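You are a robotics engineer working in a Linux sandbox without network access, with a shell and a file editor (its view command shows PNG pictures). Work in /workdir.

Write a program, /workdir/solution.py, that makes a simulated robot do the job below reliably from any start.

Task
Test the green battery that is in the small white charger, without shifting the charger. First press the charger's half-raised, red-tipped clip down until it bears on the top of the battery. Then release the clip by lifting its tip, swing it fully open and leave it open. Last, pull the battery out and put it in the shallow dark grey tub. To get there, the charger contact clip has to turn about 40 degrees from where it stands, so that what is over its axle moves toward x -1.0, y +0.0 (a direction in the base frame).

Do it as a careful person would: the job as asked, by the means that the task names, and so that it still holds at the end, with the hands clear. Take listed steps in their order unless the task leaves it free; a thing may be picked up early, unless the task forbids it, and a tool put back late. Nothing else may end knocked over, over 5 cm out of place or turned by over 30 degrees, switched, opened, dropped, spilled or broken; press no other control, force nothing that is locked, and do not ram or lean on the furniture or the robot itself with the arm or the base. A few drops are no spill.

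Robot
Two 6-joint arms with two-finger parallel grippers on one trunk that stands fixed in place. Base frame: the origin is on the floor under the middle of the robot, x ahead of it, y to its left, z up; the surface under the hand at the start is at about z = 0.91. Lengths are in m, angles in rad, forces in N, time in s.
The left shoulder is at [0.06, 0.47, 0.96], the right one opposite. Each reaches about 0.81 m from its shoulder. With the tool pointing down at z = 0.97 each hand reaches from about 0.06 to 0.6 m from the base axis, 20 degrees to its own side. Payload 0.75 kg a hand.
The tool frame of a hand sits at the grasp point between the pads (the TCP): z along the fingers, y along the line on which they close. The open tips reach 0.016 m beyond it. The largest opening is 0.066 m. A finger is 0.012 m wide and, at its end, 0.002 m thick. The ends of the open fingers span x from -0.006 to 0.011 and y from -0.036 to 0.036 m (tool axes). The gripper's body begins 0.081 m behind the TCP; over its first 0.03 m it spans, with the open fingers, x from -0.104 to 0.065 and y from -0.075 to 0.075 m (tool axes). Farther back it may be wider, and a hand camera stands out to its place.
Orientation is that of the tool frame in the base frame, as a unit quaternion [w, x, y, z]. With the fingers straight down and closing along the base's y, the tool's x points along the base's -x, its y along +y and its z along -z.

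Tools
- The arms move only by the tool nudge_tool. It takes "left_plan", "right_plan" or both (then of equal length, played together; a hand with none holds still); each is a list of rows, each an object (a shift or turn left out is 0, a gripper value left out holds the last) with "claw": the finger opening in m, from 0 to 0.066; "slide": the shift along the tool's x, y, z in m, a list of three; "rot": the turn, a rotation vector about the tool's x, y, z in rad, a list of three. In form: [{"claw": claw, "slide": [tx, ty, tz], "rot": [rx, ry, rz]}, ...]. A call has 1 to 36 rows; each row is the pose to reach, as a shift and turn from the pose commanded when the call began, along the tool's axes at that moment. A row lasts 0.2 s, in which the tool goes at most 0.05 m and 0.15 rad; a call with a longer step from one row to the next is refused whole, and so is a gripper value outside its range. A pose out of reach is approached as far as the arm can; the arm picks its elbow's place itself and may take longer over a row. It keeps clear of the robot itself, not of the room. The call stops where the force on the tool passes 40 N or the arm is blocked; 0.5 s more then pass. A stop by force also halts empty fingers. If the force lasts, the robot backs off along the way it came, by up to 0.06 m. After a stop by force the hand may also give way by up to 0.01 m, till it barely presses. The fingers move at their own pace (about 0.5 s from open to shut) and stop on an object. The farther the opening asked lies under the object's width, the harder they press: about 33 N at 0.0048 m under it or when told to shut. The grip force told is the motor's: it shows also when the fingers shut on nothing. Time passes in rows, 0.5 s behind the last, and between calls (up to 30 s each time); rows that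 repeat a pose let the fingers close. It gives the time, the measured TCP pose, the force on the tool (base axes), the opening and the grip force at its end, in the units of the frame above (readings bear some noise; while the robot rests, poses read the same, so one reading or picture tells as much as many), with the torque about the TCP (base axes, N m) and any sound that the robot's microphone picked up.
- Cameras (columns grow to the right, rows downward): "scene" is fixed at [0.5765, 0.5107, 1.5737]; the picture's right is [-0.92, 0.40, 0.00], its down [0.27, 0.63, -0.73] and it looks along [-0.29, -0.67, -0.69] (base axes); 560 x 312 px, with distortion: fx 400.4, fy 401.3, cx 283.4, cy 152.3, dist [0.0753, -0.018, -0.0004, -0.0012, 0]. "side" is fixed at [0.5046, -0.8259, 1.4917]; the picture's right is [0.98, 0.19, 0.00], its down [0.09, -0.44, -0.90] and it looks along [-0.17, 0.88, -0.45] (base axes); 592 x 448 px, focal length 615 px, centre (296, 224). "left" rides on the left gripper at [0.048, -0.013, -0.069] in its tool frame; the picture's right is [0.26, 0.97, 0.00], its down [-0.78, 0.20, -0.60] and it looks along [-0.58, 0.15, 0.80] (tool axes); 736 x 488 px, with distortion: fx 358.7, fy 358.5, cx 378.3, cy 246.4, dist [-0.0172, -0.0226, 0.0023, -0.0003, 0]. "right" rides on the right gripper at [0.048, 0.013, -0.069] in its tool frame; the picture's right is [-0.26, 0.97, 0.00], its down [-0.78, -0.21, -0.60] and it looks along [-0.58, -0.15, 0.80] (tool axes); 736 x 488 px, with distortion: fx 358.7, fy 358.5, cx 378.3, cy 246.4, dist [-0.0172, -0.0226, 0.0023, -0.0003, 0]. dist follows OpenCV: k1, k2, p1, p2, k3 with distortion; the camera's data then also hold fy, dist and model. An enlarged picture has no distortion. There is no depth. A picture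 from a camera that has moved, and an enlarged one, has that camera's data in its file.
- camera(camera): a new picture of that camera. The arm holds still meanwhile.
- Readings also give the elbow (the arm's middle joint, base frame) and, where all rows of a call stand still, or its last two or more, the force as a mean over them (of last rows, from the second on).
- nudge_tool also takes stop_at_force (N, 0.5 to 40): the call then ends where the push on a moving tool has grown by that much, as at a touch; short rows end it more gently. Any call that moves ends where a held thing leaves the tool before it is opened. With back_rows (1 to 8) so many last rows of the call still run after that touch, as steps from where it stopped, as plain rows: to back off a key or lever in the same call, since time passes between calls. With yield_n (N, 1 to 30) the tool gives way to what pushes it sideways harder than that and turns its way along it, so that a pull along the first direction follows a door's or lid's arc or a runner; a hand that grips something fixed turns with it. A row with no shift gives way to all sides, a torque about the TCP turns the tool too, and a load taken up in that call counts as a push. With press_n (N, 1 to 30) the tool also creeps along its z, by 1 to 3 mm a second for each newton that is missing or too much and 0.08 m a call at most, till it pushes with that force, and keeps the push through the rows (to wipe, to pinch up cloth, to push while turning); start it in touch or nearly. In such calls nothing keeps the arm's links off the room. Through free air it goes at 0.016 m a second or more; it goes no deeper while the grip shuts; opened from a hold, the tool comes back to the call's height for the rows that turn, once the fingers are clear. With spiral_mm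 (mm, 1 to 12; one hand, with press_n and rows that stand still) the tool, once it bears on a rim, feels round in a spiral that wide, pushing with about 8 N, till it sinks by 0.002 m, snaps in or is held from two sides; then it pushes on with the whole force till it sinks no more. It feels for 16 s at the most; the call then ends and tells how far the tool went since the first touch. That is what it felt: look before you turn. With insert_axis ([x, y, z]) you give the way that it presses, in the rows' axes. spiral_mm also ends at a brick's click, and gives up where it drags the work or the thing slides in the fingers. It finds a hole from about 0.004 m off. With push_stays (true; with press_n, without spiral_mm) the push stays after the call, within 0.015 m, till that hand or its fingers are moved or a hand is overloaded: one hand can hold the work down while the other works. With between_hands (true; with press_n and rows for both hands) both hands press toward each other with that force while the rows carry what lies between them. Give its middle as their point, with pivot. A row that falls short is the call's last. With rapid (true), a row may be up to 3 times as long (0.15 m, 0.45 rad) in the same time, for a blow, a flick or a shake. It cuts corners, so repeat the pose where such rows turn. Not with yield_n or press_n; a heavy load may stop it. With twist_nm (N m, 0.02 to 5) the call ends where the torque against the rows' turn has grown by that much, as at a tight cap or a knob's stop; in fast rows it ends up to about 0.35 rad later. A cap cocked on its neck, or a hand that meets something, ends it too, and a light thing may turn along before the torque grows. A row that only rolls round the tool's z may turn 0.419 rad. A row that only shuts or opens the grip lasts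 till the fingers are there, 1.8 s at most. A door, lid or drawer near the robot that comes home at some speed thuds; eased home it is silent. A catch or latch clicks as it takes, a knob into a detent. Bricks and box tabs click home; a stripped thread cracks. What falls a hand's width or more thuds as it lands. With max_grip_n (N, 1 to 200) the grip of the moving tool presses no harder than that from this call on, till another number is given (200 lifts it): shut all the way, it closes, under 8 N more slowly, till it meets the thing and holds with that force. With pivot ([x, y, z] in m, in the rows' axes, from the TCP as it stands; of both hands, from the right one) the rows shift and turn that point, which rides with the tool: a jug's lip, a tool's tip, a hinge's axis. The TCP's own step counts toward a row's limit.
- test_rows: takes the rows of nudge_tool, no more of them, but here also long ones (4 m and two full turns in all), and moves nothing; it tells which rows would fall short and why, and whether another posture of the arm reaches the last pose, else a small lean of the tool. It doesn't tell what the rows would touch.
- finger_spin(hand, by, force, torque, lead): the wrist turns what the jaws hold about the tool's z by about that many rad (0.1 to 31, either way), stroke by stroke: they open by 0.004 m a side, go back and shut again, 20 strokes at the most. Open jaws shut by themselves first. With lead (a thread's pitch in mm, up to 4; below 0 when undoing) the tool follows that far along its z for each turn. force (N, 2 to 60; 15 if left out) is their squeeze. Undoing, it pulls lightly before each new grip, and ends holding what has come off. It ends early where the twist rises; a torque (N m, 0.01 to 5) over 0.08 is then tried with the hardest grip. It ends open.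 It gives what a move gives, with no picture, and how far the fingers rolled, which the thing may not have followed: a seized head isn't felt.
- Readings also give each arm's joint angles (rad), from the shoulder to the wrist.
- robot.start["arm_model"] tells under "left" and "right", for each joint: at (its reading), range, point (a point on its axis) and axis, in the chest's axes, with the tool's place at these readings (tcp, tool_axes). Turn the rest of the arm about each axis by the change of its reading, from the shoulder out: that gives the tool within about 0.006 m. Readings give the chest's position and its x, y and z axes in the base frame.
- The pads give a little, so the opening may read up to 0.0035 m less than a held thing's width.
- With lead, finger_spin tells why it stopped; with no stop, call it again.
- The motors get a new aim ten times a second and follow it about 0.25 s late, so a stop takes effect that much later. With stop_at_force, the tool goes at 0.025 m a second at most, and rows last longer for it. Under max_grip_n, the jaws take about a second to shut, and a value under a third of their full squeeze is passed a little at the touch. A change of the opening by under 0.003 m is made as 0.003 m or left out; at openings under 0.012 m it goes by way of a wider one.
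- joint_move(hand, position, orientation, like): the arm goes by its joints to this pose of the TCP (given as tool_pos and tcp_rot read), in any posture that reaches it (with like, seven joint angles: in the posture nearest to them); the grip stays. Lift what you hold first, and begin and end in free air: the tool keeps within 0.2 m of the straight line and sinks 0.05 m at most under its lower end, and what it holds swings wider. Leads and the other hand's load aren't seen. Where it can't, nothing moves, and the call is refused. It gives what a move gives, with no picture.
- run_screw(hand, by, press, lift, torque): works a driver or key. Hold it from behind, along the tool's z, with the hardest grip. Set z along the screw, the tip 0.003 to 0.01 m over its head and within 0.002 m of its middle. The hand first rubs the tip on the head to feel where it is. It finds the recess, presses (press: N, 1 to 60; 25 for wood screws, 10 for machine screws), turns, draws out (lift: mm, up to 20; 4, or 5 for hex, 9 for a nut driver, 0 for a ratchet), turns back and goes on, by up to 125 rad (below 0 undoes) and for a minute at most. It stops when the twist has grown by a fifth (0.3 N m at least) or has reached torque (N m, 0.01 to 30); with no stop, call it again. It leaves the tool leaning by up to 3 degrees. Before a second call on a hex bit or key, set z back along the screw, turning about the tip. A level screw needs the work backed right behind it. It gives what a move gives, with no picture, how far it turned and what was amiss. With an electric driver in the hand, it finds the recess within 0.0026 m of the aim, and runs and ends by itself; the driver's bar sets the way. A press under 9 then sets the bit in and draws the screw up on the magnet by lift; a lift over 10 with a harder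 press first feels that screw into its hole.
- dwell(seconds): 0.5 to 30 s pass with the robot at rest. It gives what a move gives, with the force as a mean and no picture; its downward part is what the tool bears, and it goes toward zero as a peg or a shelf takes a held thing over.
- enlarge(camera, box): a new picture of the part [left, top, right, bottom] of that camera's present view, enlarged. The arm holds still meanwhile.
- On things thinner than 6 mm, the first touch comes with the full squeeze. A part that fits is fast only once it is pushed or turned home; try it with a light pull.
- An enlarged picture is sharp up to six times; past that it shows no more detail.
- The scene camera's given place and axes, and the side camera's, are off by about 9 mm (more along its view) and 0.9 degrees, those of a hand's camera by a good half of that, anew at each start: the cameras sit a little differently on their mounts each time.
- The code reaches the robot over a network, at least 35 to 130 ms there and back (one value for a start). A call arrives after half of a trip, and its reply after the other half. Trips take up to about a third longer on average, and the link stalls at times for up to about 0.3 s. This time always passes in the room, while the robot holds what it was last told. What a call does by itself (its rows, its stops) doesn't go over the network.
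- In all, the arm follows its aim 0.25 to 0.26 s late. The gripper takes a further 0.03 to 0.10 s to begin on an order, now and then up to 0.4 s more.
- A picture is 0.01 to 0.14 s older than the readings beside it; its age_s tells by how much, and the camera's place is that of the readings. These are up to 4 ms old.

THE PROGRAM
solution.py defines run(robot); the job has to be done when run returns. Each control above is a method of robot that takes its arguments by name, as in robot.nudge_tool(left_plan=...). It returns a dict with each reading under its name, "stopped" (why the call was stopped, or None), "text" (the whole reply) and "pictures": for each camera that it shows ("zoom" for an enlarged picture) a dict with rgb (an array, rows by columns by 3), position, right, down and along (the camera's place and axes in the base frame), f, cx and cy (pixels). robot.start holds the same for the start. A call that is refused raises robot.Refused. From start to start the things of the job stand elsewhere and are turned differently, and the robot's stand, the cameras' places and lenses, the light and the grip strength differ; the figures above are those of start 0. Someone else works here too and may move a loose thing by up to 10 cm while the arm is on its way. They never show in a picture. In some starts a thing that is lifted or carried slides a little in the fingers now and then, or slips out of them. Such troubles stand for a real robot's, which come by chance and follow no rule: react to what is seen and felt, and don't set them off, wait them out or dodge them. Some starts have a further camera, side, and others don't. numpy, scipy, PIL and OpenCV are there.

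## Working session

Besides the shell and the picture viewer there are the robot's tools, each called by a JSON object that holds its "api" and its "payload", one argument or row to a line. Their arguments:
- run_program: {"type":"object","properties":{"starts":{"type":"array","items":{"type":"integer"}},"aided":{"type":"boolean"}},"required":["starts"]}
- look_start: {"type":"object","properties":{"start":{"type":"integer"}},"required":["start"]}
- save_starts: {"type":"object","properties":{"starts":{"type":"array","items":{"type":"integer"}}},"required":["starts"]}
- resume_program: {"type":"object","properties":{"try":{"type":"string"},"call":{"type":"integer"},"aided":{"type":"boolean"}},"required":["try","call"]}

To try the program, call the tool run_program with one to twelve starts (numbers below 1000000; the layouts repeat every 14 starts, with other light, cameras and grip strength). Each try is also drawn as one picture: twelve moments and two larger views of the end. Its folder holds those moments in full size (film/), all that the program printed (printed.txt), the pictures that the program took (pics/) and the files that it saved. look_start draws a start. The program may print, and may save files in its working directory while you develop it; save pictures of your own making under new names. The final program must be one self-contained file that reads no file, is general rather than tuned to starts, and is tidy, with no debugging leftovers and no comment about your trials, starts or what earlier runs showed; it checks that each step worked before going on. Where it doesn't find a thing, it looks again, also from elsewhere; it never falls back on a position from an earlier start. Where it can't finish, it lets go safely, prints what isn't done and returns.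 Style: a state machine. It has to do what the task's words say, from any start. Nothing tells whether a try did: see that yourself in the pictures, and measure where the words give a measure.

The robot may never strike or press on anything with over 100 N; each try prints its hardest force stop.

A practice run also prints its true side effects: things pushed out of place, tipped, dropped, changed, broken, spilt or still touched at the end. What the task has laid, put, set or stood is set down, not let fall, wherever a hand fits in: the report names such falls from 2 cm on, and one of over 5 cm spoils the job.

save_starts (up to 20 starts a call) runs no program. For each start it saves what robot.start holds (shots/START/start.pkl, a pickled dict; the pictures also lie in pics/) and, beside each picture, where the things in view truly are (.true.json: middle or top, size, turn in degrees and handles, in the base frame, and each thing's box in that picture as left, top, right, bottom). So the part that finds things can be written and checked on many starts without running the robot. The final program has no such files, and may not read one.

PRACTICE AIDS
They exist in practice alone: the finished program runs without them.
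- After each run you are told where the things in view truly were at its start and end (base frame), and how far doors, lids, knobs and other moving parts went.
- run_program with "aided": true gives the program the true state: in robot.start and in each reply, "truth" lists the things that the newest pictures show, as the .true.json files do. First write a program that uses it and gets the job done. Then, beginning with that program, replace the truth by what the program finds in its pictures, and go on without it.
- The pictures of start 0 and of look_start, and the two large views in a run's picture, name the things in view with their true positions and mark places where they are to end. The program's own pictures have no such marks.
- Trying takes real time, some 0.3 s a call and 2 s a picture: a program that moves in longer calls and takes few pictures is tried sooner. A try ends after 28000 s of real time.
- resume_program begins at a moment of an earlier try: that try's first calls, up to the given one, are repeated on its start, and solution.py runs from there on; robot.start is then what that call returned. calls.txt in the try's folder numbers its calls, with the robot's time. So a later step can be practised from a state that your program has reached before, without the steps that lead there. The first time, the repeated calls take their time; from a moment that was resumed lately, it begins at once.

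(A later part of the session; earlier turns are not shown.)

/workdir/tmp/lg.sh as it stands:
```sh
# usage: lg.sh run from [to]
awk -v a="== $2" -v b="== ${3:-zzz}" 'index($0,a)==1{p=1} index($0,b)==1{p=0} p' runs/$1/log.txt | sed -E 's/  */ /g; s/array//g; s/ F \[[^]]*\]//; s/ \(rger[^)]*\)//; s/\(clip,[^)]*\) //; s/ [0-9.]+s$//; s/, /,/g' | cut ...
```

```bash
cd /workdir; sh tmp/lg.sh 023_start408 carry | head -120
```

```text
== carry left 54.6
 pic 31 scene (tery,[0.481,0.111,0.984],1,89.0) (tub*,[0.408,-0.194,0.914],None,18.0)
 pic 32 side (tery,[0.481,0.111,0.984],1,89.0) (tub*,[0.408,-0.194,0.914],None,18.0)
 find_tub ((1.0,0.84),([ 0.419,-0.205,0.909]))
 find_tub ((1.0,0.98),([ 0.401,-0.194,0.912]))
 plan None
== relay left 54.6
 pic 33 scene (tery,[0.481,0.111,0.984],1,89.0) (tub*,[0.408,-0.194,0.914],None,18.0)
 pic 34 side (tery,[0.481,0.111,0.984],1,89.0) (tub*,[0.408,-0.194,0.914],None,18.0)
 plan (([ 0.427,-0.018,0.924]),'z',([ 0.43,-0.39,-0.82]),'x',([ 0.61,-0.55,0.58]),'lift',4.3,'cost',4.4,'open',0.021,'str',0.85)
 l t 68.5 39 to [ 0.373 -0.03 1.007] err [ 0.6 -0.9 -0.1] w 0.012 
 pic 37 left (tery,[0.389,-0.036,1.003],91,-133.0) (tub*,[0.408,-0.194,0.914],None,18.0)
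 find_held (([13. ,0. ,14.1]),39.1,'')
 plan (([ 0.426,-0.018,0.926]),'z',([ 0.38,-0.35,-0.86]),'x',([ 0.64,-0.57,0.52]),'lift',3.3,'cost',-0.3,'open',0.021,'str',0.87)
 l t 70.7 5 to [ 0.426 -0.018 0.965] err [ 0.8 0.2 -1.7] w 0.012 
 pic 39 left (tery,[0.443,-0.022,0.959],87,-134.0) (tub*,[0.408,-0.194,0.914],None,18.0)
 find_held (([13. ,0. ,14.1]),39.1,'')
 plan (([ 0.426,-0.018,0.926]),'z',([ 0.38,-0.35,-0.86]),'x',([ 0.64,-0.57,0.52]),'lift',3.3,'cost',-0.9,'open',0.021,'str',0.87)
 l t 72.1 1 to [ 0.426 -0.018 0.965] err [-1.3 -0.7 1.3] w 0.012 
 l t 74.5 7 to [ 0.426 -0.018 0.947] err [ 0.1 1.1 -1.3] w 0.012 
 lower 0.012 [10.7,7.3,4.7,1.8,-0.7,-4.2,-7.2,-9.9,-10.1,-10.2,-10.2] xy [1.7 0.5]
 pic 52 left (tery,[0.445,-0.021,0.921],88,-133.0) (tub*,[0.408,-0.194,0.914],None,18.0)
 grip 0.021 0.0207 0.1
 l t 88.4 7 to [ 0.426 -0.018 0.965] err [2. 2.5 0.3] w 0.021 
 grip 0.066 0.066 0.1
== pick left 90.0
 l t 100.8 37 to [0.28 0.35 1.169] err [0.3 0.8 2. ] w 0.066 
 plan (([ 0.433,-0.026,0.929]),'z',([ 0.01,0.22,-0.98]),'x',([-0.74,0.66,0.14]),'lift',2.9,'cost',11.4,'open',0.032,'str',0.94)
 r t 106.4 19 to [ 0.414 -0.069 1.005] err [ 0.3 -0.4 -0.7] w 0.066 
 pic 60 right (tery,[0.445,-0.021,0.917],90,-134.0) (tub*,[0.408,-0.194,0.914],None,18.0)
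 find_battery [((1.0,0.92),([ 0.446,-0.023,0.918]),0.03)]
 plan None
== recover right 106.4
 r t 108.6 5 to [ 0.366 -0.054 1.098] err [-0.8 -0.7 0. ] w 0.066 
 pic 62 right (tery,[0.445,-0.021,0.917],90,-134.0) (tub*,[0.408,-0.194,0.914],None,18.0)
 find_battery [((1.0,1.0),([ 0.448,-0.023,0.918]),0.11)]
== pick right 108.6
 r t 114.0 13 to [ 0.28 -0.35 1.161] err [ 1.3 -0.5 2.7] w 0.066 
 plan (([ 0.443,-0.018,0.924]),'z',([ 0.45,-0.46,-0.77]),'x',([ 0.54,-0.54,0.64]),'lift',2.3,'cost',1009.0,'open',0.032,'str',0.84)
 l t 123.2 38 to [0.409 0.017 1.003] err [ 0. -0.7 0.2] w 0.066 
 pic 66 left (tery,[0.445,-0.021,0.917],90,-134.0) (tub*,[0.408,-0.194,0.914],None,18.0)
 find_battery [((1.0,1.0),([ 0.441,-0.028,0.906]),0.02)]
 plan (([ 0.436,-0.023,0.924]),'z',([ 0.46,-0.45,-0.77]),'x',([ 0.55,-0.53,0.64]),'lift',2.3,'cost',1004.5,'open',0.032,'str',0.84)
 l t 125.3 5 to [ 0.436 -0.023 0.955] err [-0.4 0.8 -2.8] w 0.066 
 pic 68 left (tery,[0.479,0.024,0.917],90,55.0) (tub*,[0.408,-0.194,0.914],None,18.0)
 find_battery []
 plan (([ 0.436,-0.023,0.924]),'z',([ 0.46,-0.45,-0.77]),'x',([ 0.55,-0.53,0.64]),'lift',2.3,'cost',1004.4,'open',0.032,'str',0.84)
 l t 127.2 4 to [0.4 0.011 0.995] err [-0.7 0. -1. ] w 0.066 
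 pic 70 left (tery,[0.479,0.024,0.917],90,55.0) (tub*,[0.408,-0.194,0.914],None,18.0)
 find_battery [((0.86,1.0),([0.471,0.017,0.921]),-0.05)]
 plan (([0.466,0.021,0.926]),'z',([ 0.35,-0.24,-0.91]),'x',([ 0.75,-0.51,0.42]),'lift',2.4,'cost',1006.2,'open',0.032,'str',0.9)
 l t 129.6 6 to [0.466 0.021 0.96 ] err [ 0.6 0.2 -0.1] w 0.066 
 pic 72 left (tery,[0.479,0.024,0.917],90,55.0) (tub*,[0.408,-0.194,0.914],None,18.0)
 find_battery [((1.0,1.0),([0.478,0.02 ,0.913]),0.08)]
 plan (([0.482,0.017,0.924]),'z',([ 0.54,-0.35,-0.77]),'x',([ 0.64,-0.42,0.64]),'lift',2.5,'cost',1008.2,'open',0.032,'str',0.84)
 l t 131.6 4 to [0.482 0.017 0.955] err [-0.1 0. 0.2] w 0.066 
 pic 74 left (tery,[0.479,0.024,0.917],90,55.0) (tub*,[0.408,-0.194,0.914],None,18.0)
 find_battery [((1.0,1.0),([0.474,0.014,0.916]),0.09)]
 plan (([0.469,0.017,0.926]),'z',([ 0.35,-0.23,-0.91]),'x',([ 0.76,-0.5 ,0.42]),'lift',2.4,'cost',1006.5,'open',0.032,'str',0.91)
 l t 133.5 4 to [0.469 0.017 0.957] err [ 0.7 0.3 -1. ] w 0.066 
 pic 76 left (tery,[0.479,0.024,0.917],90,55.0) (tub*,[0.408,-0.194,0.914],None,18.0)
 find_battery [((1.0,1.0),([0.478,0.019,0.917]),0.08)]
 plan (([0.473,0.022,0.926]),'z',([ 0.35,-0.23,-0.91]),'x',([ 0.76,-0.5 ,0.42]),'lift',2.4,'cost',1005.0,'open',0.032,'str',0.9)
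 l t 134.8 1 to [0.473 0.022 0.956] err [-0.9 -0.7 -0.4] w 0.066 
 grip 0.032 0.0321 0.1
 l t 138.4 6 to [0.473 0.022 0.938] err [ 0.2 -0.7 2. ] w 0.0321 
 lower 0.012 [14.0,10.5,8.0,4.9,1.7,-0.7,-0.8,-0.8] xy [ 0.5 -0.6]
 grip 0.0 0.012 33.2
 l t 149.0 6 to [0.473 0.022 0.956] err [ 0.1 0.6 -2.1] w 0.012 
== carry left 149.0
 plan None
== relay left 149.0
 pic 89 scene (tery,[0.478,0.027,0.945],90,56.0) (tub*,[0.408,-0.194,0.914],None,18.0)
 pic 90 side (tery,[0.478,0.027,0.945],90,56.0) (tub*,[0.408,-0.194,0.914],None,18.0)
 plan (([ 0.464,-0.055,0.93 ]),'z',([ 0.48,-0.43,-0.77]),'x',([ 0.57,-0.51,0.64]),'lift',6.1,'cost',5.4,'open',0.021,'str',0.91)
 l t 154.3 6 to [ 0.398 -0.056 0.994] err [-0.8 0.2 -2.4] w 0.012 
 pic 92 left (tery,[0.407,-0.051,0.982],105,41.0) (tub*,[0.408,-0.194,0.914],None,18.0)
 find_held (([0.7,0. ,9.7]),25.0,'')
 plan (([ 0.465,-0.055,0.93 ]),'z',([ 0.48,-0.43,-0.77]),'x',([ 0.57,-0.51,0.64]),'lift',6.1,'cost',4.1,'open',0.021,'str',0.91)
 l t 156.5 5 to [ 0.465 -0.055 0.961] err [-1.4 0.6 -1.9] w 0.012 
 pic 94 left (tery,[0.474,-0.051,0.948],107,41.0) (tub*,[0.408,-0.194,0.914],None,18.0)
 find_held (([-0.2,0. ,9.3]),25.0,'')
 plan (([ 0.466,-0.056,0.93 ]),'z',([ 0.48,-0.43,-0.77]),'x',([ 0.57,-0.51,0.64]),'lift',6.1,'cost',4.2,'open',0.021,'str',0.91)
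 l t 157.9 1 to [ 0.466 -0.056 0.961] err [0.4 0.5 0.1] w 0.012 
 l t 160.3 7 to [ 0.466 -0.056 0.943] err [1.7 0.2 1.4] w 0.012 
 lower 0.012 [13.4,10.2,9.1,5.9,3.5,3.6,3.4] xy [ 2.5 -0.2]
 pic 103 left (tery,[0.48,-0.051,0.924],108,41.0) (tub*,[0.408,-0.194,0.914],None,18.0)
 grip 0.021 0.021 0.0
 l t 169.8 5 to [ 0.466 -0.056 0.961] err [ 1. -0.8 0.6] w 0.021 
 grip 0.066 0.066 0.1
== pick left 171.2
 l t 182.1 38 to [0.28 0.35 1.161] err [1.4 0. 3.3] w 0.066 
 plan (([ 0.474,-0.066,0.929]),'z',([ 0.31,-0.04,-0.95]),'x',([ 0.72,-0.65,0.26]),'lift',1.8,'cost',10.8,'open',0.032,'str',0.93)
 r t 187.7 23 to [ 0.445 -0.06 1.009] err [-1. 2.2 -1.8] w 0.066 
 pic 110 right (tery,[0.48,-0.052,0.917],90,48.0) (tub*,[0.408,-0.194,0.914],None,18.0)
 find_battery [((1.0,1.0),([ 0.48 ,-0.053,0.919]),0.04)]
 plan None
== recover right 187.7
 r t 190.4 8 to [ 0.394 -0.095 1.129] err [-0.6 -0.3 -1. ] w 0.066 
 pic 112 right (tery,[0.48,-0.052,0.917],90,48.0) (tub*,[0.408,-0.194,0.914],None,18.0)
 find_battery [((1.0,1.0),([ 0.48 ,-0.055,0.92 ]),0.03)]
== pick right 190.4
 r t 199.2 30 to [ 0.28 -0.35 1.162] err [-0.8 -0.8 0.2] w 0.066 
 plan (([ 0.475,-0.051,0.924]),'z',([ 0.49,-0.42,-0.77]),'x',([ 0.58,-0.5 ,0.64]),'lift',2.3,'cost',1010.9,'open',0.032,'str',0.91)
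 l t 208.3 37 to [ 0.437 -0.018 0.994] err [-0.9 1. -1.8] w 0.066 
 pic 116 left (tery,[0.48,-0.052,0.917],90,48.0) (tub*,[0.408,-0.194,0.914],None,18.0)
 find_battery [((1.0,0.98),([ 0.477,-0.059,0.914]),0.05)]
 plan (([ 0.471,-0.055,0.924]),'z',([ 0.48,-0.43,-0.77]),'x',([ 0.57,-0.51,0.64]),'lift',2.3,'cost',1006.4,'open',0.032,'str',0.91)
 l t 210.4 5 to [ 0.471 -0.055 0.952] err [-0.4 -0. -0.5] w 0.066 
 pic 118 left (tery,[0.48,-0.052,0.917],90,48.0) (tub*,[0.408,-0.194,0.914],None,18.0)
 find_battery [((1.0,0.91),([ 0.474,-0.06 ,0.919]),-0.01)]
 plan (([ 0.469,-0.055,0.924]),'z',([ 0.48,-0.42,-0.77]),'x',([ 0.57,-0.51,0.64]),'lift',2.3,'cost',1006.1,'open',0.032,'str',0.91)
 l t 211.8 1 to [ 0.469 -0.055 0.954] err [ 1.3 -0.1 -0.9] w 0.066 
 grip 0.032 0.0321 0.1
 l t 215.6 7 to [ 0.469 -0.055 0.936] err [ 0.3 -0.1 0.3] w 0.0321 
 lower 0.012 [12.3,11.2,7.2,5.0,1.7,-0.0,0.1,0.1] xy [ 0.4 -0.2]
 grip 0.0 0.012 33.7
 l t 226.1 6 to [ 0.469 -0.055 0.954] err [-0.8 -0. -1.6] w 0.012 
== carry left 226.1
 plan None
```

```bash
cd /workdir; cat src/50_plan.py src/40_arm.py
```

```text
# ---------------------------------------------------------------- planning

EASY_FALL, MOST_FALL = 0.010, 0.016
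NO_WAY = 1.0


class Room:
    """The counter, the charger and the tub, as heights."""

    def __init__(self):
        self.charger = self.tub = None

    def ground(self, points, margin=0.0):
        """The height of what lies under each point, with all things grown sideways by a margin."""
        height = np.full(np.shape(points)[:-1], COUNTER_Z)
        if self.tub is not None:
            local = np.abs(apply(inverse(self.tub), points)[..., :2])
            wall = np.clip(((local - TUB_BOTTOM).max(-1) + margin) / TUB_SLOPE, 0, 1)
            height += ((local - TUB_OUTER).max(-1) < margin) * (TUB_FLOOR + wall * (TUB_HEIGHT - TUB_FLOOR))
        if self.charger is not None:
            local = apply(inverse(self.charger), points)
            for near, far, half, top in CHARGER_BLOCKS:
                out = np.maximum(np.maximum(near - local[..., 0], local[..., 0] - far), np.abs(local[..., 1]) - half)
                height = np.maximum(height, (out < margin) * (DECK_Z + top))
        return height

    def gap(self, points, margin):
        """How far a body's points could sink."""
        return (points[..., 2] - self.ground(points, margin)).min(-1)

    def is_free(self, spot, radius):
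        return self.ground(spot, radius) == COUNTER_Z

    def rested(self, battery):
        """A battery's pose, made to lie or stand on what is under it."""
        x, y, _ = battery[:3, 3]
        height = min(self.ground(battery[:3, 3]), DECK_Z)
        if abs(battery[2, 0]) > 0.7:
            return frame(SEATED[:3, :3], (x, y, height + BATTERY_END))
        return level((x, y, height + BATTERY_RADIUS), yaw_of(battery))

    def in_tub(self, battery):
        ends = apply(inverse(self.tub) @ battery, [BATTERY_END * X, -BATTERY_END * X])
        return (np.abs(ends[:, :2]) < TUB_BOTTOM + TUB_SLOPE).all()


def outlook(axes, target, distance, aside=0.0):
    """The pose from which a hand's camera sees a target ahead of the fingers."""
    return frame(axes, target - axes @ (0.025 - 0.325 * distance, aside, distance))


def awkwardness(arm, tools):
    """A cost for poses that are turned far from the present one, far out, or give a grazing view."""
    swing = np.arccos(np.clip(((tools[:, :3, :3] * arm.pose[:3, :3]).sum((1, 2)) - 1) / 2, -1, 1))
    grazing = 1 + tools[:, 2, :3] @ unit(PINCH - arm.mount[:3, 3])
    return 0.003 * np.sqrt(swing) + 0.015 * grazing + 0.06 * np.maximum(arm.chain.stretch(tools) - 0.88, 0)


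def plan_overlook(arm, room, place, height):
    """A pose some way above a place from which the camera looks steeply down at it, or None."""
    heading = arm.bearing(place)
    poses = np.array([outlook(pointing(heading + aside, pitch, roll), place, height / np.sin(pitch))
                      for aside, pitch, roll in grid((0, -0.5, 0.5), rad([85, 70, 55, 42]), rad(np.arange(-160, 161, 40)))])
    for pose in poses[np.argsort(awkwardness(arm, poses) + 0.03 * (1 + poses[:, 2, 2]))]:
        if arm.reaches(pose) and room.gap(apply(pose, arm.points(WIDE)), 0.02) > 0.015:
            return pose
    return None


class Move:
    """A tool pose at which to lay or pick the battery, with the poses by which it is neared."""

    def __init__(self, tool, battery, opening, lift, cost):
        self.tool, self.battery, self.opening, self.lift, self.cost = tool, battery, opening, lift, cost
        self.hover = shift(0, 0, 0.03) @ tool
        self.outlooks = []


def best_move(arm, room, tools, batteries, costs, opening, load, most):
    """The best of many tool poses, each lifted by up to `most` to where the hand just clears."""
    keep = np.flatnonzero((arm.chain.stretch(tools) < 0.96) & (tools[:, 2, 2] < -0.3))
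    tips = np.vstack([finger_points(opening, side, np.arange(0, 0.05, 0.006)) for side in (1, -1)] + load)
    lifts = np.maximum(-room.gap(apply_each(tools[keep], tips), 0.004), 0)
    costs = costs[keep] + lifts + awkwardness(arm, tools[keep])
    asides = np.sign(arm.mount[1, 3]) * np.array([-0.055, 0.045] if load else [0, -0.03, 0.03])
    for k in np.argsort(costs):
        move = Move(shift(0, 0, lifts[k]) @ tools[keep[k]], batteries[keep[k]], opening, lifts[k], costs[k])
        if move.lift < most and arm.reaches(move.hover, move.tool) and room.gap(apply(move.tool, BODY), 0.015) > 0.008:
            poses = [outlook(move.tool[:3, :3], move.battery[:3, 3], *way) for way in grid((0.095, 0.13), asides)]
            move.outlooks = [pose for pose in poses
                             if arm.reaches(pose) and room.gap(apply(pose, hand_points(WIDE)), 0.015) > 0.01]
            if move.outlooks:
                return move
    return None


def plan_lay(arm, room, grasp, site, most):
    """How to lay the battery down along a site's x, so that it sinks by no more than `most`."""
    x, y, yaw, end, tilt, roll = grid((-0.008, 0, 0.008), (-0.005, 0, 0.005), rad([-35, -24, -12, 0, 12, 24, 35]),
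                                      (0, np.pi), rad([-35, -15, 0, 8, 16, 35]), rad(np.arange(-45, 46, 15))).T
    axes = Rotation.from_euler('ZYX', np.c_[yaw + end, tilt, np.pi + roll]).as_matrix()
    rest = room.ground(site[:3, 3]) + BATTERY_RADIUS - site[2, 3]
    batteries = site @ frame(axes, np.c_[x, y, 0 * x + rest])
    spans = np.abs(np.c_[x, y]) + BATTERY_END * np.abs(axes[:, :2, 0]) + BATTERY_RADIUS * np.abs(axes[:, 1::-1, 0])
    room_left = (TUB_BOTTOM - spans).min(1)
    keep = room_left > 0.002
    costs = 0.002 * np.abs(roll) + 0.003 * np.abs(tilt) - 0.5 * np.minimum(room_left, 0.01)
    return best_move(arm, room, batteries[keep] @ inverse(grasp), batteries[keep], costs[keep],
                     RELEASE, [apply(grasp, BATTERY_POINTS)], most)


def rate_grasps(arm, room):
    """Ways to hold the battery, each with a cost that counts in how well it can be laid in the tub."""
    rated = []
    for slant, flip, along in grid(rad([-40, -25, 0, 25, 40]), (0, np.pi), (-0.012, 0, 0.012)):
        grasp = shift(*PINCH) @ frame(turn(flip * Z) @ turn(-slant * Y)) @ shift(-along, 0, 0)
        lay = plan_lay(arm, room, grasp, room.tub, MOST_FALL)
        rated.append((grasp, (lay.cost if lay else NO_WAY) + 0.002 * abs(slant) + 0.2 * abs(along)))
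    return rated


def plan_pick(arm, room, battery, rated):
    """How to take the battery up, with one of the rated grasps."""
    up = battery[2, :3]
    spins = np.arctan2(up[1], -up[2]) + rad(np.arange(0, 360, 10))
    spun = battery @ frame(turn(spins[:, None] * X))
    tools = np.vstack([spun @ inverse(grasp) for grasp, _ in rated])
    costs = np.repeat([cost for _, cost in rated], len(spins))
    moves = [best_move(arm, room, tools, [battery] * len(tools), costs + extra, opening, [], 0.0045)
             for opening, extra in ((0.032, 0), (0.023, 0.004))]
    return min(filter(None, moves), key=lambda move: move.cost, default=None)


# ---------------------------------------------------------------- one arm

class Arm:
    """An arm with its camera. `pose` is the reading, corrected by what the camera last saw."""

    def __init__(self, robot, hand):
        self.robot, self.hand = robot, hand
        self.chain = Chain(robot.start, hand)
        self.rise, self.lean = 0.0, np.eye(3)
        self.learned = np.zeros((2, 7))
        self.aim = None
        self.grasp = None
        self.take(robot.start)
        fit = fit_mount(View(robot.start['pictures'][hand]), hand, self.width)
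        self.mount = inverse(fit.pose) if fit.agree > 0.6 else nominal_mount(hand)

    def take(self, reply):
        self.reading = self.chain.tool(np.array(reply[self.hand + '_joint angles']))
        self.reading[:3, 3] = reply[self.hand + '_tool_pos']
        self.q = self.chain.joints(self.reading)
        self.width = reply[self.hand + '_gripper_width']
        if self.grasp is not None and self.width < BATTERY_RADIUS:
            self.grasp = self.aim = None
            raise Dropped

    @property
    def pose(self):
        return frame(self.lean @ self.reading[:3, :3], self.reading[:3, 3] + self.rise * Z)

    def as_read(self, pose):
        return frame(self.lean.T @ pose[:3, :3], pose[:3, 3] - self.rise * Z)

    def joints(self, pose):
        return self.chain.joints(self.as_read(pose))

    def reaches(self, *poses):
        return all(self.chain.reaches(self.as_read(pose)) for pose in poses)

    def bearing(self, point):
        """The heading from the shoulder to a point."""
        way = point - self.chain.shoulder
        return np.arctan2(way[1], way[0])

    def points(self, width=None):
        """The hand, with what it holds, in the tool's frame."""
        held = [] if self.grasp is None else [apply(self.grasp, BATTERY_POINTS)]
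        return np.vstack([hand_points(width or self.width)] + held)

    def view(self, picture):
        view = View(picture)
        view.pose = self.pose @ self.mount
        for side in (1, -1):
            for part in (finger_points(self.width, side, (0, 0.03, 0.06, 0.075)), finger_root(self.width, side)):
                view.hide(apply(inverse(self.mount), part))
        return view

    def snap(self):
        return self.view(self.robot.camera(camera=self.hand)['pictures'][self.hand])

    def look(self):
        """A new picture. A held battery is measured anew in it, then hidden."""
        view = self.snap()
        if self.grasp is not None:
            self.grasp = find_held(view, self.mount, self.grasp)
            view.hide(apply(inverse(self.mount) @ self.grasp, BATTERY_POINTS))
        return view

    def locate(self, fit, height):
        """The pose of an upright thing of known height that the camera has just seen.

        The thing takes its level place from the arm; the arm takes its height and lean from the thing.
        """
        self.lean = turn(np.cross((self.pose @ self.mount @ fit.pose)[:3, 2], Z)) @ self.lean
        thing = self.pose @ self.mount @ fit.pose
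        self.rise += height - thing[2, 3]
        return level((*thing[:2, 3], height), yaw_of(thing))

    def leads(self, q):
        """How far the aim must lie beyond each joint, rising and falling, against weight and friction."""
        arm = norm((self.chain.wrist(self.chain.tool(q)) - self.chain.shoulder)[:2])
        return self.learned + 1e-3 * np.array([[2.5, -3, 0, -0.5, 2, 2.5, 2.5],
                                               [-2.5, -10 - 78 * arm, 0, -15, -3, -3, -2.5]])

    def restart(self):
        """Make the commanded pose a known one, a little above where the hand stands."""
        q = self.chain.joints(shift(0, 0, 0.005) @ self.reading)
        pose = self.chain.tool(q)
        x, y, z, w = Rotation.from_matrix(pose[:3, :3]).as_quat()
        self.take(self.robot.joint_move(hand=self.hand, position=pose[:3, 3].tolist(),
                                        orientation=[w, x, y, z], like=q.tolist()))
        self.aim = q

    def send(self, aims, claw):
        """Play joint aims as rows; tell whether they all ran."""
        steps = [self.aim]
        for aim in aims:
            way, swing = apart(self.chain.tool(steps[-1]), self.chain.tool(aim))
            steps.extend(np.linspace(steps[-1], aim, 2 + int(max(way / 0.045, swing / 0.135)))[1:])
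        for first in range(1, len(steps), 36):
            back, rows = inverse(self.chain.tool(self.aim)), []
            for self.aim in steps[first:first + 36]:
                step = back @ self.chain.tool(self.aim)
                rows.append({'slide': step[:3, 3].tolist(), 'rot': turn_of(step[:3, :3]).tolist()})
                if claw is not None:
                    rows[-1]['claw'] = claw
            reply = self.robot.nudge_tool(**{self.hand + '_plan': rows})
            self.take(reply)
            if reply['stopped'] or any('out of reach' in key for key in reply):
                self.aim = None
                return False
        return True

    def follow(self, path, claw=None, learn=True):
        """Follow a list of joint angles, leading each joint through its dead band."""
        if self.aim is None:
            self.restart()
        q, aim, aims, sense = self.q, self.aim, [], np.zeros(7)
        for goal in path:
            change, (rising, falling) = goal - q, self.leads(goal)
            moving = np.abs(change) > 3e-4
            aim = np.where(moving, goal + np.where(change > 0, rising, falling), aim + change)
            sense = np.where(moving, np.sign(change), sense)
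            aims.append(aim)
            q = goal
        if not self.send(aims + [aim] * 2, claw):
            return False
        if learn:
            share = np.array([np.where(sense > 0, 0.6, 0.3), np.where(sense < 0, 0.6, 0.3)])
            self.learned += share * np.clip(q - self.q, -0.012, 0.012) * (sense != 0)
        return True

    def line(self, poses, step):
        """Joint angles along straight lines through the poses."""
        path = []
        for a, b in zip(poses, poses[1:]):
            way, swing = b[:3, 3] - a[:3, 3], turn_of(a[:3, :3].T @ b[:3, :3])
            count = int(max(1, np.ceil(norm(way) / step), np.ceil(norm(swing) / 0.08)))
            path += [self.joints(frame(a[:3, :3] @ turn(swing * t), a[:3, 3] + way * t))
                     for t in np.arange(1, count + 1) / count]
        return path

    def sweep(self, pose, lift):
        """Joint angles along the plain joint move to a pose, with the shoulder lifted on the way."""
        t = np.linspace(0, 1, 41)[:, None]
        path = self.q + (self.joints(pose) - self.q) * t * t * (3 - 2 * t)
        path[:, 1:2] -= lift * np.sin(np.pi * t)
        tools = [self.chain.tool(q) for q in path]
        pace = np.cumsum([0] + [np.max(np.divide(apart(a, b), (0.028, 0.1))) for a, b in zip(tools, tools[1:])])
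        marks = np.linspace(0, pace[-1], int(pace[-1]) + 3)[1:]
        return np.transpose([np.interp(marks, pace, joint) for joint in path.T])

    def travel(self, pose, room):
        """Go to a pose far off, over whatever stands between."""
        for _ in range(3):
            for lift in np.arange(0, 0.61, 0.1):
                path = self.sweep(pose, lift)
                tools = np.array([self.reading] + [self.chain.tool(q) for q in path])
                gaps = room.gap(apply_each(tools, self.points()) + self.rise * Z, 0.015)
                if gaps.min() > min(0.03, gaps[0] - 0.003, gaps[-1] - 0.003):
                    break
            if self.follow(path):
                return
        raise Trouble(f'the {self.hand} arm is held up')

    def glide(self, *poses, step=0.015, claw=None, learn=True):
        return self.follow(self.line([self.pose, *poses], step), claw, learn)

    def settle(self, pose, within=0.0015, step=0.015, claw=None):
        """Go straight to a pose in free air and trim what is left."""
        for _ in range(3):
            self.glide(pose, step=step, claw=claw)
            if apart(self.pose, pose)[0] < within:
                break
        if apart(self.pose, pose)[0] > 0.008:
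            raise Trouble(f'the {self.hand} arm is held up')

    def lower(self, pose, slack):
        """Sink until the hand just touches, which it is to do within `slack` of a pose."""
        top = shift(0, 0, slack) @ pose
        if not self.glide(top, step=0.003, learn=False):
            return
        lead = self.aim - self.joints(top)

        def sink_to(height):
            return self.send([self.joints(shift(0, 0, height) @ pose) + lead] * 2, None)

        for height in np.arange(slack - 0.003, -slack - 0.0031, -0.003):
            before = self.pose[2, 3]
            if not sink_to(height):
                return
            over = self.pose[2, 3] - pose[2, 3]
            # Friction alone makes the hand lag a little, so an early touch needs more proof.
            lag = over - height - 0.005 * (over > 0.004)
            if lag > 0.006 or (lag > 0.003 and before - self.pose[2, 3] < 0.001):
                sink_to(over - 0.001)
                return

    def grip(self, width):
        self.grasp = None
        self.take(self.robot.nudge_tool(**{self.hand + '_plan': [{'claw': width}] * 3}))
```

```bash
cd /workdir; cat src/10_geometry.py src/20_view.py
```

```text
"""Test the battery in the charger, then lay it in the tub.

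A state machine: SURVEY, PRESS, OPEN, PULL, CARRY, CHECK. RELAY and PICK bring the battery to the
other hand where the tub is out of reach; PICK also takes it up again after a slip.
Lengths are in m, angles in rad. A pose is a 4 x 4 matrix.
"""
import collections
import itertools

import cv2
import numpy as np
from numpy import radians as rad
from numpy.linalg import norm
from scipy.spatial.transform import Rotation

HANDS = ('left', 'right')
COUNTER_Z = 0.91
X, Y, Z = np.eye(3)


class Trouble(Exception):
    """A step cannot be done."""


class Dropped(Exception):
    """The battery has left the fingers."""


# ---------------------------------------------------------------- geometry

def turn(vector):
    return Rotation.from_rotvec(vector).as_matrix()


def turn_of(matrix):
    return Rotation.from_matrix(matrix).as_rotvec()


def unit(vector):
    return np.asarray(vector, float) / norm(vector)


def frame(axes=np.eye(3), origin=(0, 0, 0)):
    pose = np.zeros(np.shape(axes)[:-2] + (4, 4))
    pose[..., :3, :3], pose[..., :3, 3], pose[..., 3, 3] = axes, origin, 1
    return pose


def shift(*offset):
    return frame(origin=offset)


def inverse(pose):
    return frame(pose[:3, :3].T, -pose[:3, :3].T @ pose[:3, 3])


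def apply(pose, points):
    return np.asarray(points) @ pose[:3, :3].T + pose[:3, 3]


def apply_each(poses, points):
    return points @ poses[:, :3, :3].transpose(0, 2, 1) + poses[:, None, :3, 3]


def apart(a, b):
    """The distance and the angle between two poses."""
    return norm(a[:3, 3] - b[:3, 3]), norm(turn_of(a[:3, :3].T @ b[:3, :3]))


def yaw_of(pose):
    return np.arctan2(pose[1, 0], pose[0, 0])


def level(origin, yaw):
    """An upright pose."""
    return frame(turn(yaw * Z), origin)


def pointing(heading, pitch, roll=0.0):
    """Tool axes with the fingers toward a heading and pitched below the horizontal."""
    return Rotation.from_euler('ZYZ', [heading, np.pi / 2 + pitch, roll]).as_matrix()


def grid(*axes):
    return np.array(list(itertools.product(*axes)), float)


class Chain:
    """Kinematics of one arm: pan, shoulder, elbow and a three-joint wrist."""

    def __init__(self, start, hand):
        model = start['arm_model'][hand]
        chest = frame(np.transpose(start['chest axes']), start['chest position'])
        point, at = apply(chest, model['point']), model['at']
        links = [point[3] - point[1], point[5] - point[3], apply(chest, model['tcp']) - point[5]]
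        ahead = np.cross(chest[:3, :3] @ model['axis'][1], Z)
        upper, fore = (np.arctan2(link @ ahead, link[2]) for link in links[:2])
        self.shoulder = point[1]
        self.lengths = norm(links, axis=1)
        self.limits = np.array(model['range'])
        self.side = np.sign(model['axis'][0][2])
        self.zero = (np.arctan2(ahead[1], ahead[0]) - self.side * at[0],
                     upper - at[1], fore - at[1] - at[3])

    def link_axes(self, q):
        pan = turn((self.zero[0] + self.side * q[0]) * Z)
        return pan @ turn((self.zero[1] + q[1]) * Y), pan @ turn((self.zero[2] + q[1] + q[3]) * Y)

    def elbow(self, q):
        return self.shoulder + self.lengths[0] * self.link_axes(q)[0][:, 2]

    def wrist(self, tool):
        return tool[..., :3, 3] - self.lengths[2] * tool[..., :3, 2]

    def stretch(self, tool):
        """The share of the arm's full length that a pose takes."""
        return norm(self.wrist(tool) - self.shoulder, axis=-1) / self.lengths[:2].sum()

    def tool(self, q):
        fore = self.link_axes(q)[1]
        axes = fore @ Rotation.from_euler('ZYZ', [self.side * q[4], q[5], self.side * q[6]]).as_matrix()
        return frame(axes, self.elbow(q) + self.lengths[1] * fore[:, 2] + self.lengths[2] * axes[:, 2])

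    def joints(self, tool):
        way = self.wrist(tool) - self.shoulder
        (upper, fore), span = self.lengths[:2], norm(way)
        slope = np.arctan2(norm(way[:2]), way[2])
        corner = [np.arccos(np.clip((a * a + span * span - b * b) / (2 * a * span), -1, 1))
                  for a, b in ((upper, fore), (fore, upper))]
        q = np.zeros(7)
        q[0] = self.side * (np.arctan2(way[1], way[0]) - self.zero[0])
        q[1] = slope - corner[0] - self.zero[1]
        q[3] = slope + corner[1] - self.zero[2] - q[1]
        rest = Rotation.from_matrix(self.link_axes(q)[1].T @ tool[:3, :3])
        q[4:] = rest.as_euler('ZYZ') * [self.side, 1, self.side]
        return q

    def reaches(self, tool, stretch=0.96):
        """Whether a pose lies within reach, off the joints' limits and off the wrist's dead point."""
        if self.stretch(tool) > stretch:
            return False
        q = self.joints(tool)
        room = np.delete(np.minimum(q - self.limits[:, 0], self.limits[:, 1] - q), 2)
        return room.min() > 0.12 and q[5] > 0.25 and abs(q[4]) < 2.0


# ---------------------------------------------------------------- pictures and edge fitting

class View:
    """A picture with its camera's data. `hidden` marks what the hand covers, `blank` what is washed out."""

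    def __init__(self, picture):
        self.rgb = cv2.GaussianBlur(picture['rgb'][..., :3].astype(np.float32), (0, 0), 0.8)
        self.hidden = np.zeros(self.rgb.shape[:2], np.uint8)
        self.blank = cv2.erode(np.float32(self.rgb.min(2) > 240), np.ones((3, 3), np.uint8))
        self.focal = np.array([picture['f'], picture.get('fy', picture['f'])])
        self.centre = np.array([picture['cx'], picture['cy']]) - 0.5
        self.dist = np.array(picture.get('dist', np.zeros(5)), float)
        axes = np.transpose([picture['right'], picture['down'], picture['along']])
        self.pose = frame(Rotation.from_matrix(axes).as_matrix(), picture['position'])

    def pixels(self, points):
        """Where points, given in the camera's frame, show in the picture."""
        depth = np.maximum(points[..., 2], 1e-3)
        x, y = points[..., 0] / depth, points[..., 1] / depth
        k1, k2, p1, p2, k3 = self.dist
        r = np.minimum(x * x + y * y, 2.0)
        gain = 1 + r * (k1 + r * (k2 + r * k3))
        bent = [x * gain + 2 * p1 * x * y + p2 * (r + 2 * x * x),
                y * gain + 2 * p2 * x * y + p1 * (r + 2 * y * y)]
        return np.clip(np.stack(bent, -1) * self.focal + self.centre, -3e4, 3e4)

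    def on_plane(self, pixels, height):
        """Where the rays through pixels meet a level plane, in the base frame."""
        flat = (np.reshape(pixels, (-1, 1, 2)) - self.centre) / self.focal
        flat = cv2.undistortPoints(flat, np.eye(3), self.dist).reshape(-1, 2)
        rays = np.c_[flat, np.ones(len(flat))] @ self.pose[:3, :3].T
        return self.pose[:3, 3] + rays * (height - self.pose[2, 3]) / np.minimum(rays[:, 2:], -1e-3)

    def hide(self, points):
        """Mark the outline of a body, given in the camera's frame, as hidden."""
        hull = cv2.convexHull(self.pixels(points).astype(np.int32))
        cv2.fillConvexPoly(self.hidden, hull, 1)
        cv2.polylines(self.hidden, [hull], True, 1, 7)

    def layer(self, measure):
        """One number a pixel, from its red, green and blue; NaN where it is hidden."""
        return np.where(self.hidden, np.nan, measure(*np.moveaxis(self.rgb, 2, 0))).astype(np.float32)

    def read(self, measure, points):
        """The measure at rows and columns of points in the base frame."""
        return sample(self.layer(measure), self.pixels(apply(inverse(self.pose), points)))


def brightness(r, g, b):
    return (r + g + b) / 3


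def paleness(r, g, b):
    return np.minimum(np.minimum(r, g), b)


def liveliness(r, g, b):
    """Low on dark grey, higher on what is coloured or light, also in shadow."""
    return 1.25 * np.maximum(np.maximum(r, g), b) - paleness(r, g, b)


def colourfulness(r, g, b):
    """Low on grey, higher on what is coloured or glares."""
    return 30 + np.maximum(np.maximum(r, g), b) - np.minimum(paleness(r, g, b), 140)


def greenness(r, g, b):
    return (g - np.maximum(r, b)) / (g + 20)


def ungreenness(r, g, b):
    return 100 * (1 - np.minimum(greenness(r, g, b), 0.3))


def redness(r, g, b):
    return (r - g - 2 * np.abs(g - b)) / (r + 20)


def sample(image, pixels):
    pixels = pixels.astype(np.float32)
    return cv2.remap(image, pixels[..., 0], pixels[..., 1], cv2.INTER_LINEAR,
                     borderMode=cv2.BORDER_CONSTANT, borderValue=np.nan)


# An edge model has a row for each point: its place, the edge's direction, and the side on which
# the picture's measure is higher.

def segment(a, b, outward, count, trim=0.1):
    a, b = np.array(a, float), np.array(b, float)
    points = a + (b - a) * np.linspace(trim, 1 - trim, count)[:, None]
    return np.c_[points, np.tile(np.r_[unit(b - a), outward], (count, 1))]


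def rectangle(x0, x1, y0, y1, spacing, z=0.0, trim=0.15):
    corners = np.array([(x0, y0, z), (x1, y0, z), (x1, y1, z), (x0, y1, z)])
    return np.vstack([segment(a, b, np.cross(unit(b - a), Z), max(3, int(norm(b - a) / spacing)), trim)
                      for a, b in zip(corners, np.roll(corners, -1, 0))])


def arc(centre, radius, angles, outward=None):
    radial = np.c_[np.cos(angles), np.sin(angles), 0 * angles]
    side = radial if outward is None else np.tile(outward, (len(angles), 1))
    return np.c_[centre + radius * radial, np.cross(Z, radial), side]


def normals(view, pose, edges):
    """The pixels of an edge model and the directions across its edges."""
    at, along, out = (view.pixels(apply(pose, edges[:, :3] + 1e-4 * way))
                      for way in (0, edges[:, 3:6], edges[:, 6:9]))
    across = (along - at)[:, ::-1] * [-1, 1]
    across /= norm(across, axis=1, keepdims=True) + 1e-12
    return at, across * np.where(((out - at) * across).sum(1) < 0, -1, 1)[:, None]


def rises(image, at, across, reach, least):
    """The nearest clear rise across each edge point: its pixel, whether found, whether in view."""
    offsets = np.arange(-reach - 1.5, reach + 1.6, 0.5)
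    profile = sample(image, at[:, None] + offsets[:, None] * across[:, None])
    in_view, profile = np.isfinite(profile).all(1), np.nan_to_num(profile)
    slope, offsets = profile[:, 4:] - profile[:, :-4], offsets[3:-3]
    contrast = (slope / (np.abs(np.maximum(profile[:, 4:], profile[:, :-4])) + 8))[:, 1:-1]
    contrast *= (slope[:, 1:-1] >= slope[:, :-2]) & (slope[:, 1:-1] > slope[:, 2:])
    best = np.argmax(np.minimum(contrast, 3 * least) * (1 - 0.5 * np.abs(offsets) / reach), 1)
    rows = np.arange(len(at))
    a, b, c = (slope[rows, best + k] for k in range(3))
    offset = offsets[best] + 0.25 * np.clip((a - c) / np.minimum(a - 2 * b + c, -1e-6), -1, 1)
    return at + offset[:, None] * across, in_view & (contrast[rows, best] > least), in_view


class Fit:
    """A model's pose in the camera, with the share of its points that are in view and that agree."""

    def __init__(self, pose, in_view=0.0, agree=0.0):
        self.pose, self.in_view, self.agree = pose, in_view, agree

    @property
    def score(self):
        return self.agree + 0.3 * self.in_view


def best_fit(fits):
    return max(fits, key=lambda fit: fit.score, default=None)


def fit_edges(view, image, pose, edges, spread, reaches, least=0.05, slack=1.2):
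    """Move a model onto the picture's edges; `spread` tells how far each of its six axes may give."""
    change, spread = np.zeros(6), np.asarray(spread, float)

    def moved(by):
        return pose @ frame(turn(by[3:]), by[:3])

    def miss(by):
        return ((view.pixels(apply(moved(by), edges[found, :3])) - hits[found]) * across[found]).sum(1)

    for reach in reaches:
        at, across = normals(view, moved(change), edges)
        hits, found, in_view = rises(image, at, across, reach, least)
        if found.sum() < 8:
            return Fit(pose)
        scale = max(0.5, reach / 5)
        for _ in range(4):
            error = miss(change)
            slope = np.transpose([(miss(change + 1e-6 * e) - error) / 1e-6 for e in np.eye(6)])
            weighted = slope.T / (scale ** 2 + error ** 2)
            change -= np.linalg.solve(weighted @ slope + np.diag(spread ** -2),
                                      weighted @ error + change / spread ** 2)
    in_view &= found | (sample(view.blank, at[None])[0] < 0.5)
    agreeing = np.abs(miss(change)) < slack + view.blank.mean()
    return Fit(moved(change), in_view.mean(), agreeing.sum() / in_view.sum())


def best_shift(view, image, pose, edges, span, gap=1.5, most=0.12):
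    """Shift a model, by up to `span`, to where the picture rises most across its edges."""
    across = gap * normals(view, pose, edges)[1]
    points = apply(pose, edges[:, :3])
    ray = unit(points.mean(0))
    right = unit(np.cross(Y, ray))
    steps = np.arange(-span, span + 1e-6, 0.001)
    shifts = grid(steps, steps, steps[::3]) @ np.array([right, np.cross(ray, right), ray])
    scores = []
    for part in np.array_split(shifts, 1 + len(shifts) // 4000):
        at = view.pixels(points + part[:, None])
        high, low = sample(image, at + across), sample(image, at - across)
        scores.extend(np.nan_to_num(np.clip((high - low) / (high + low + 10), -0.4 * most, most)).mean(1))
    return shift(*shifts[np.argmax(scores - 0.01 * most * norm(shifts, axis=1) / span)]) @ pose
```

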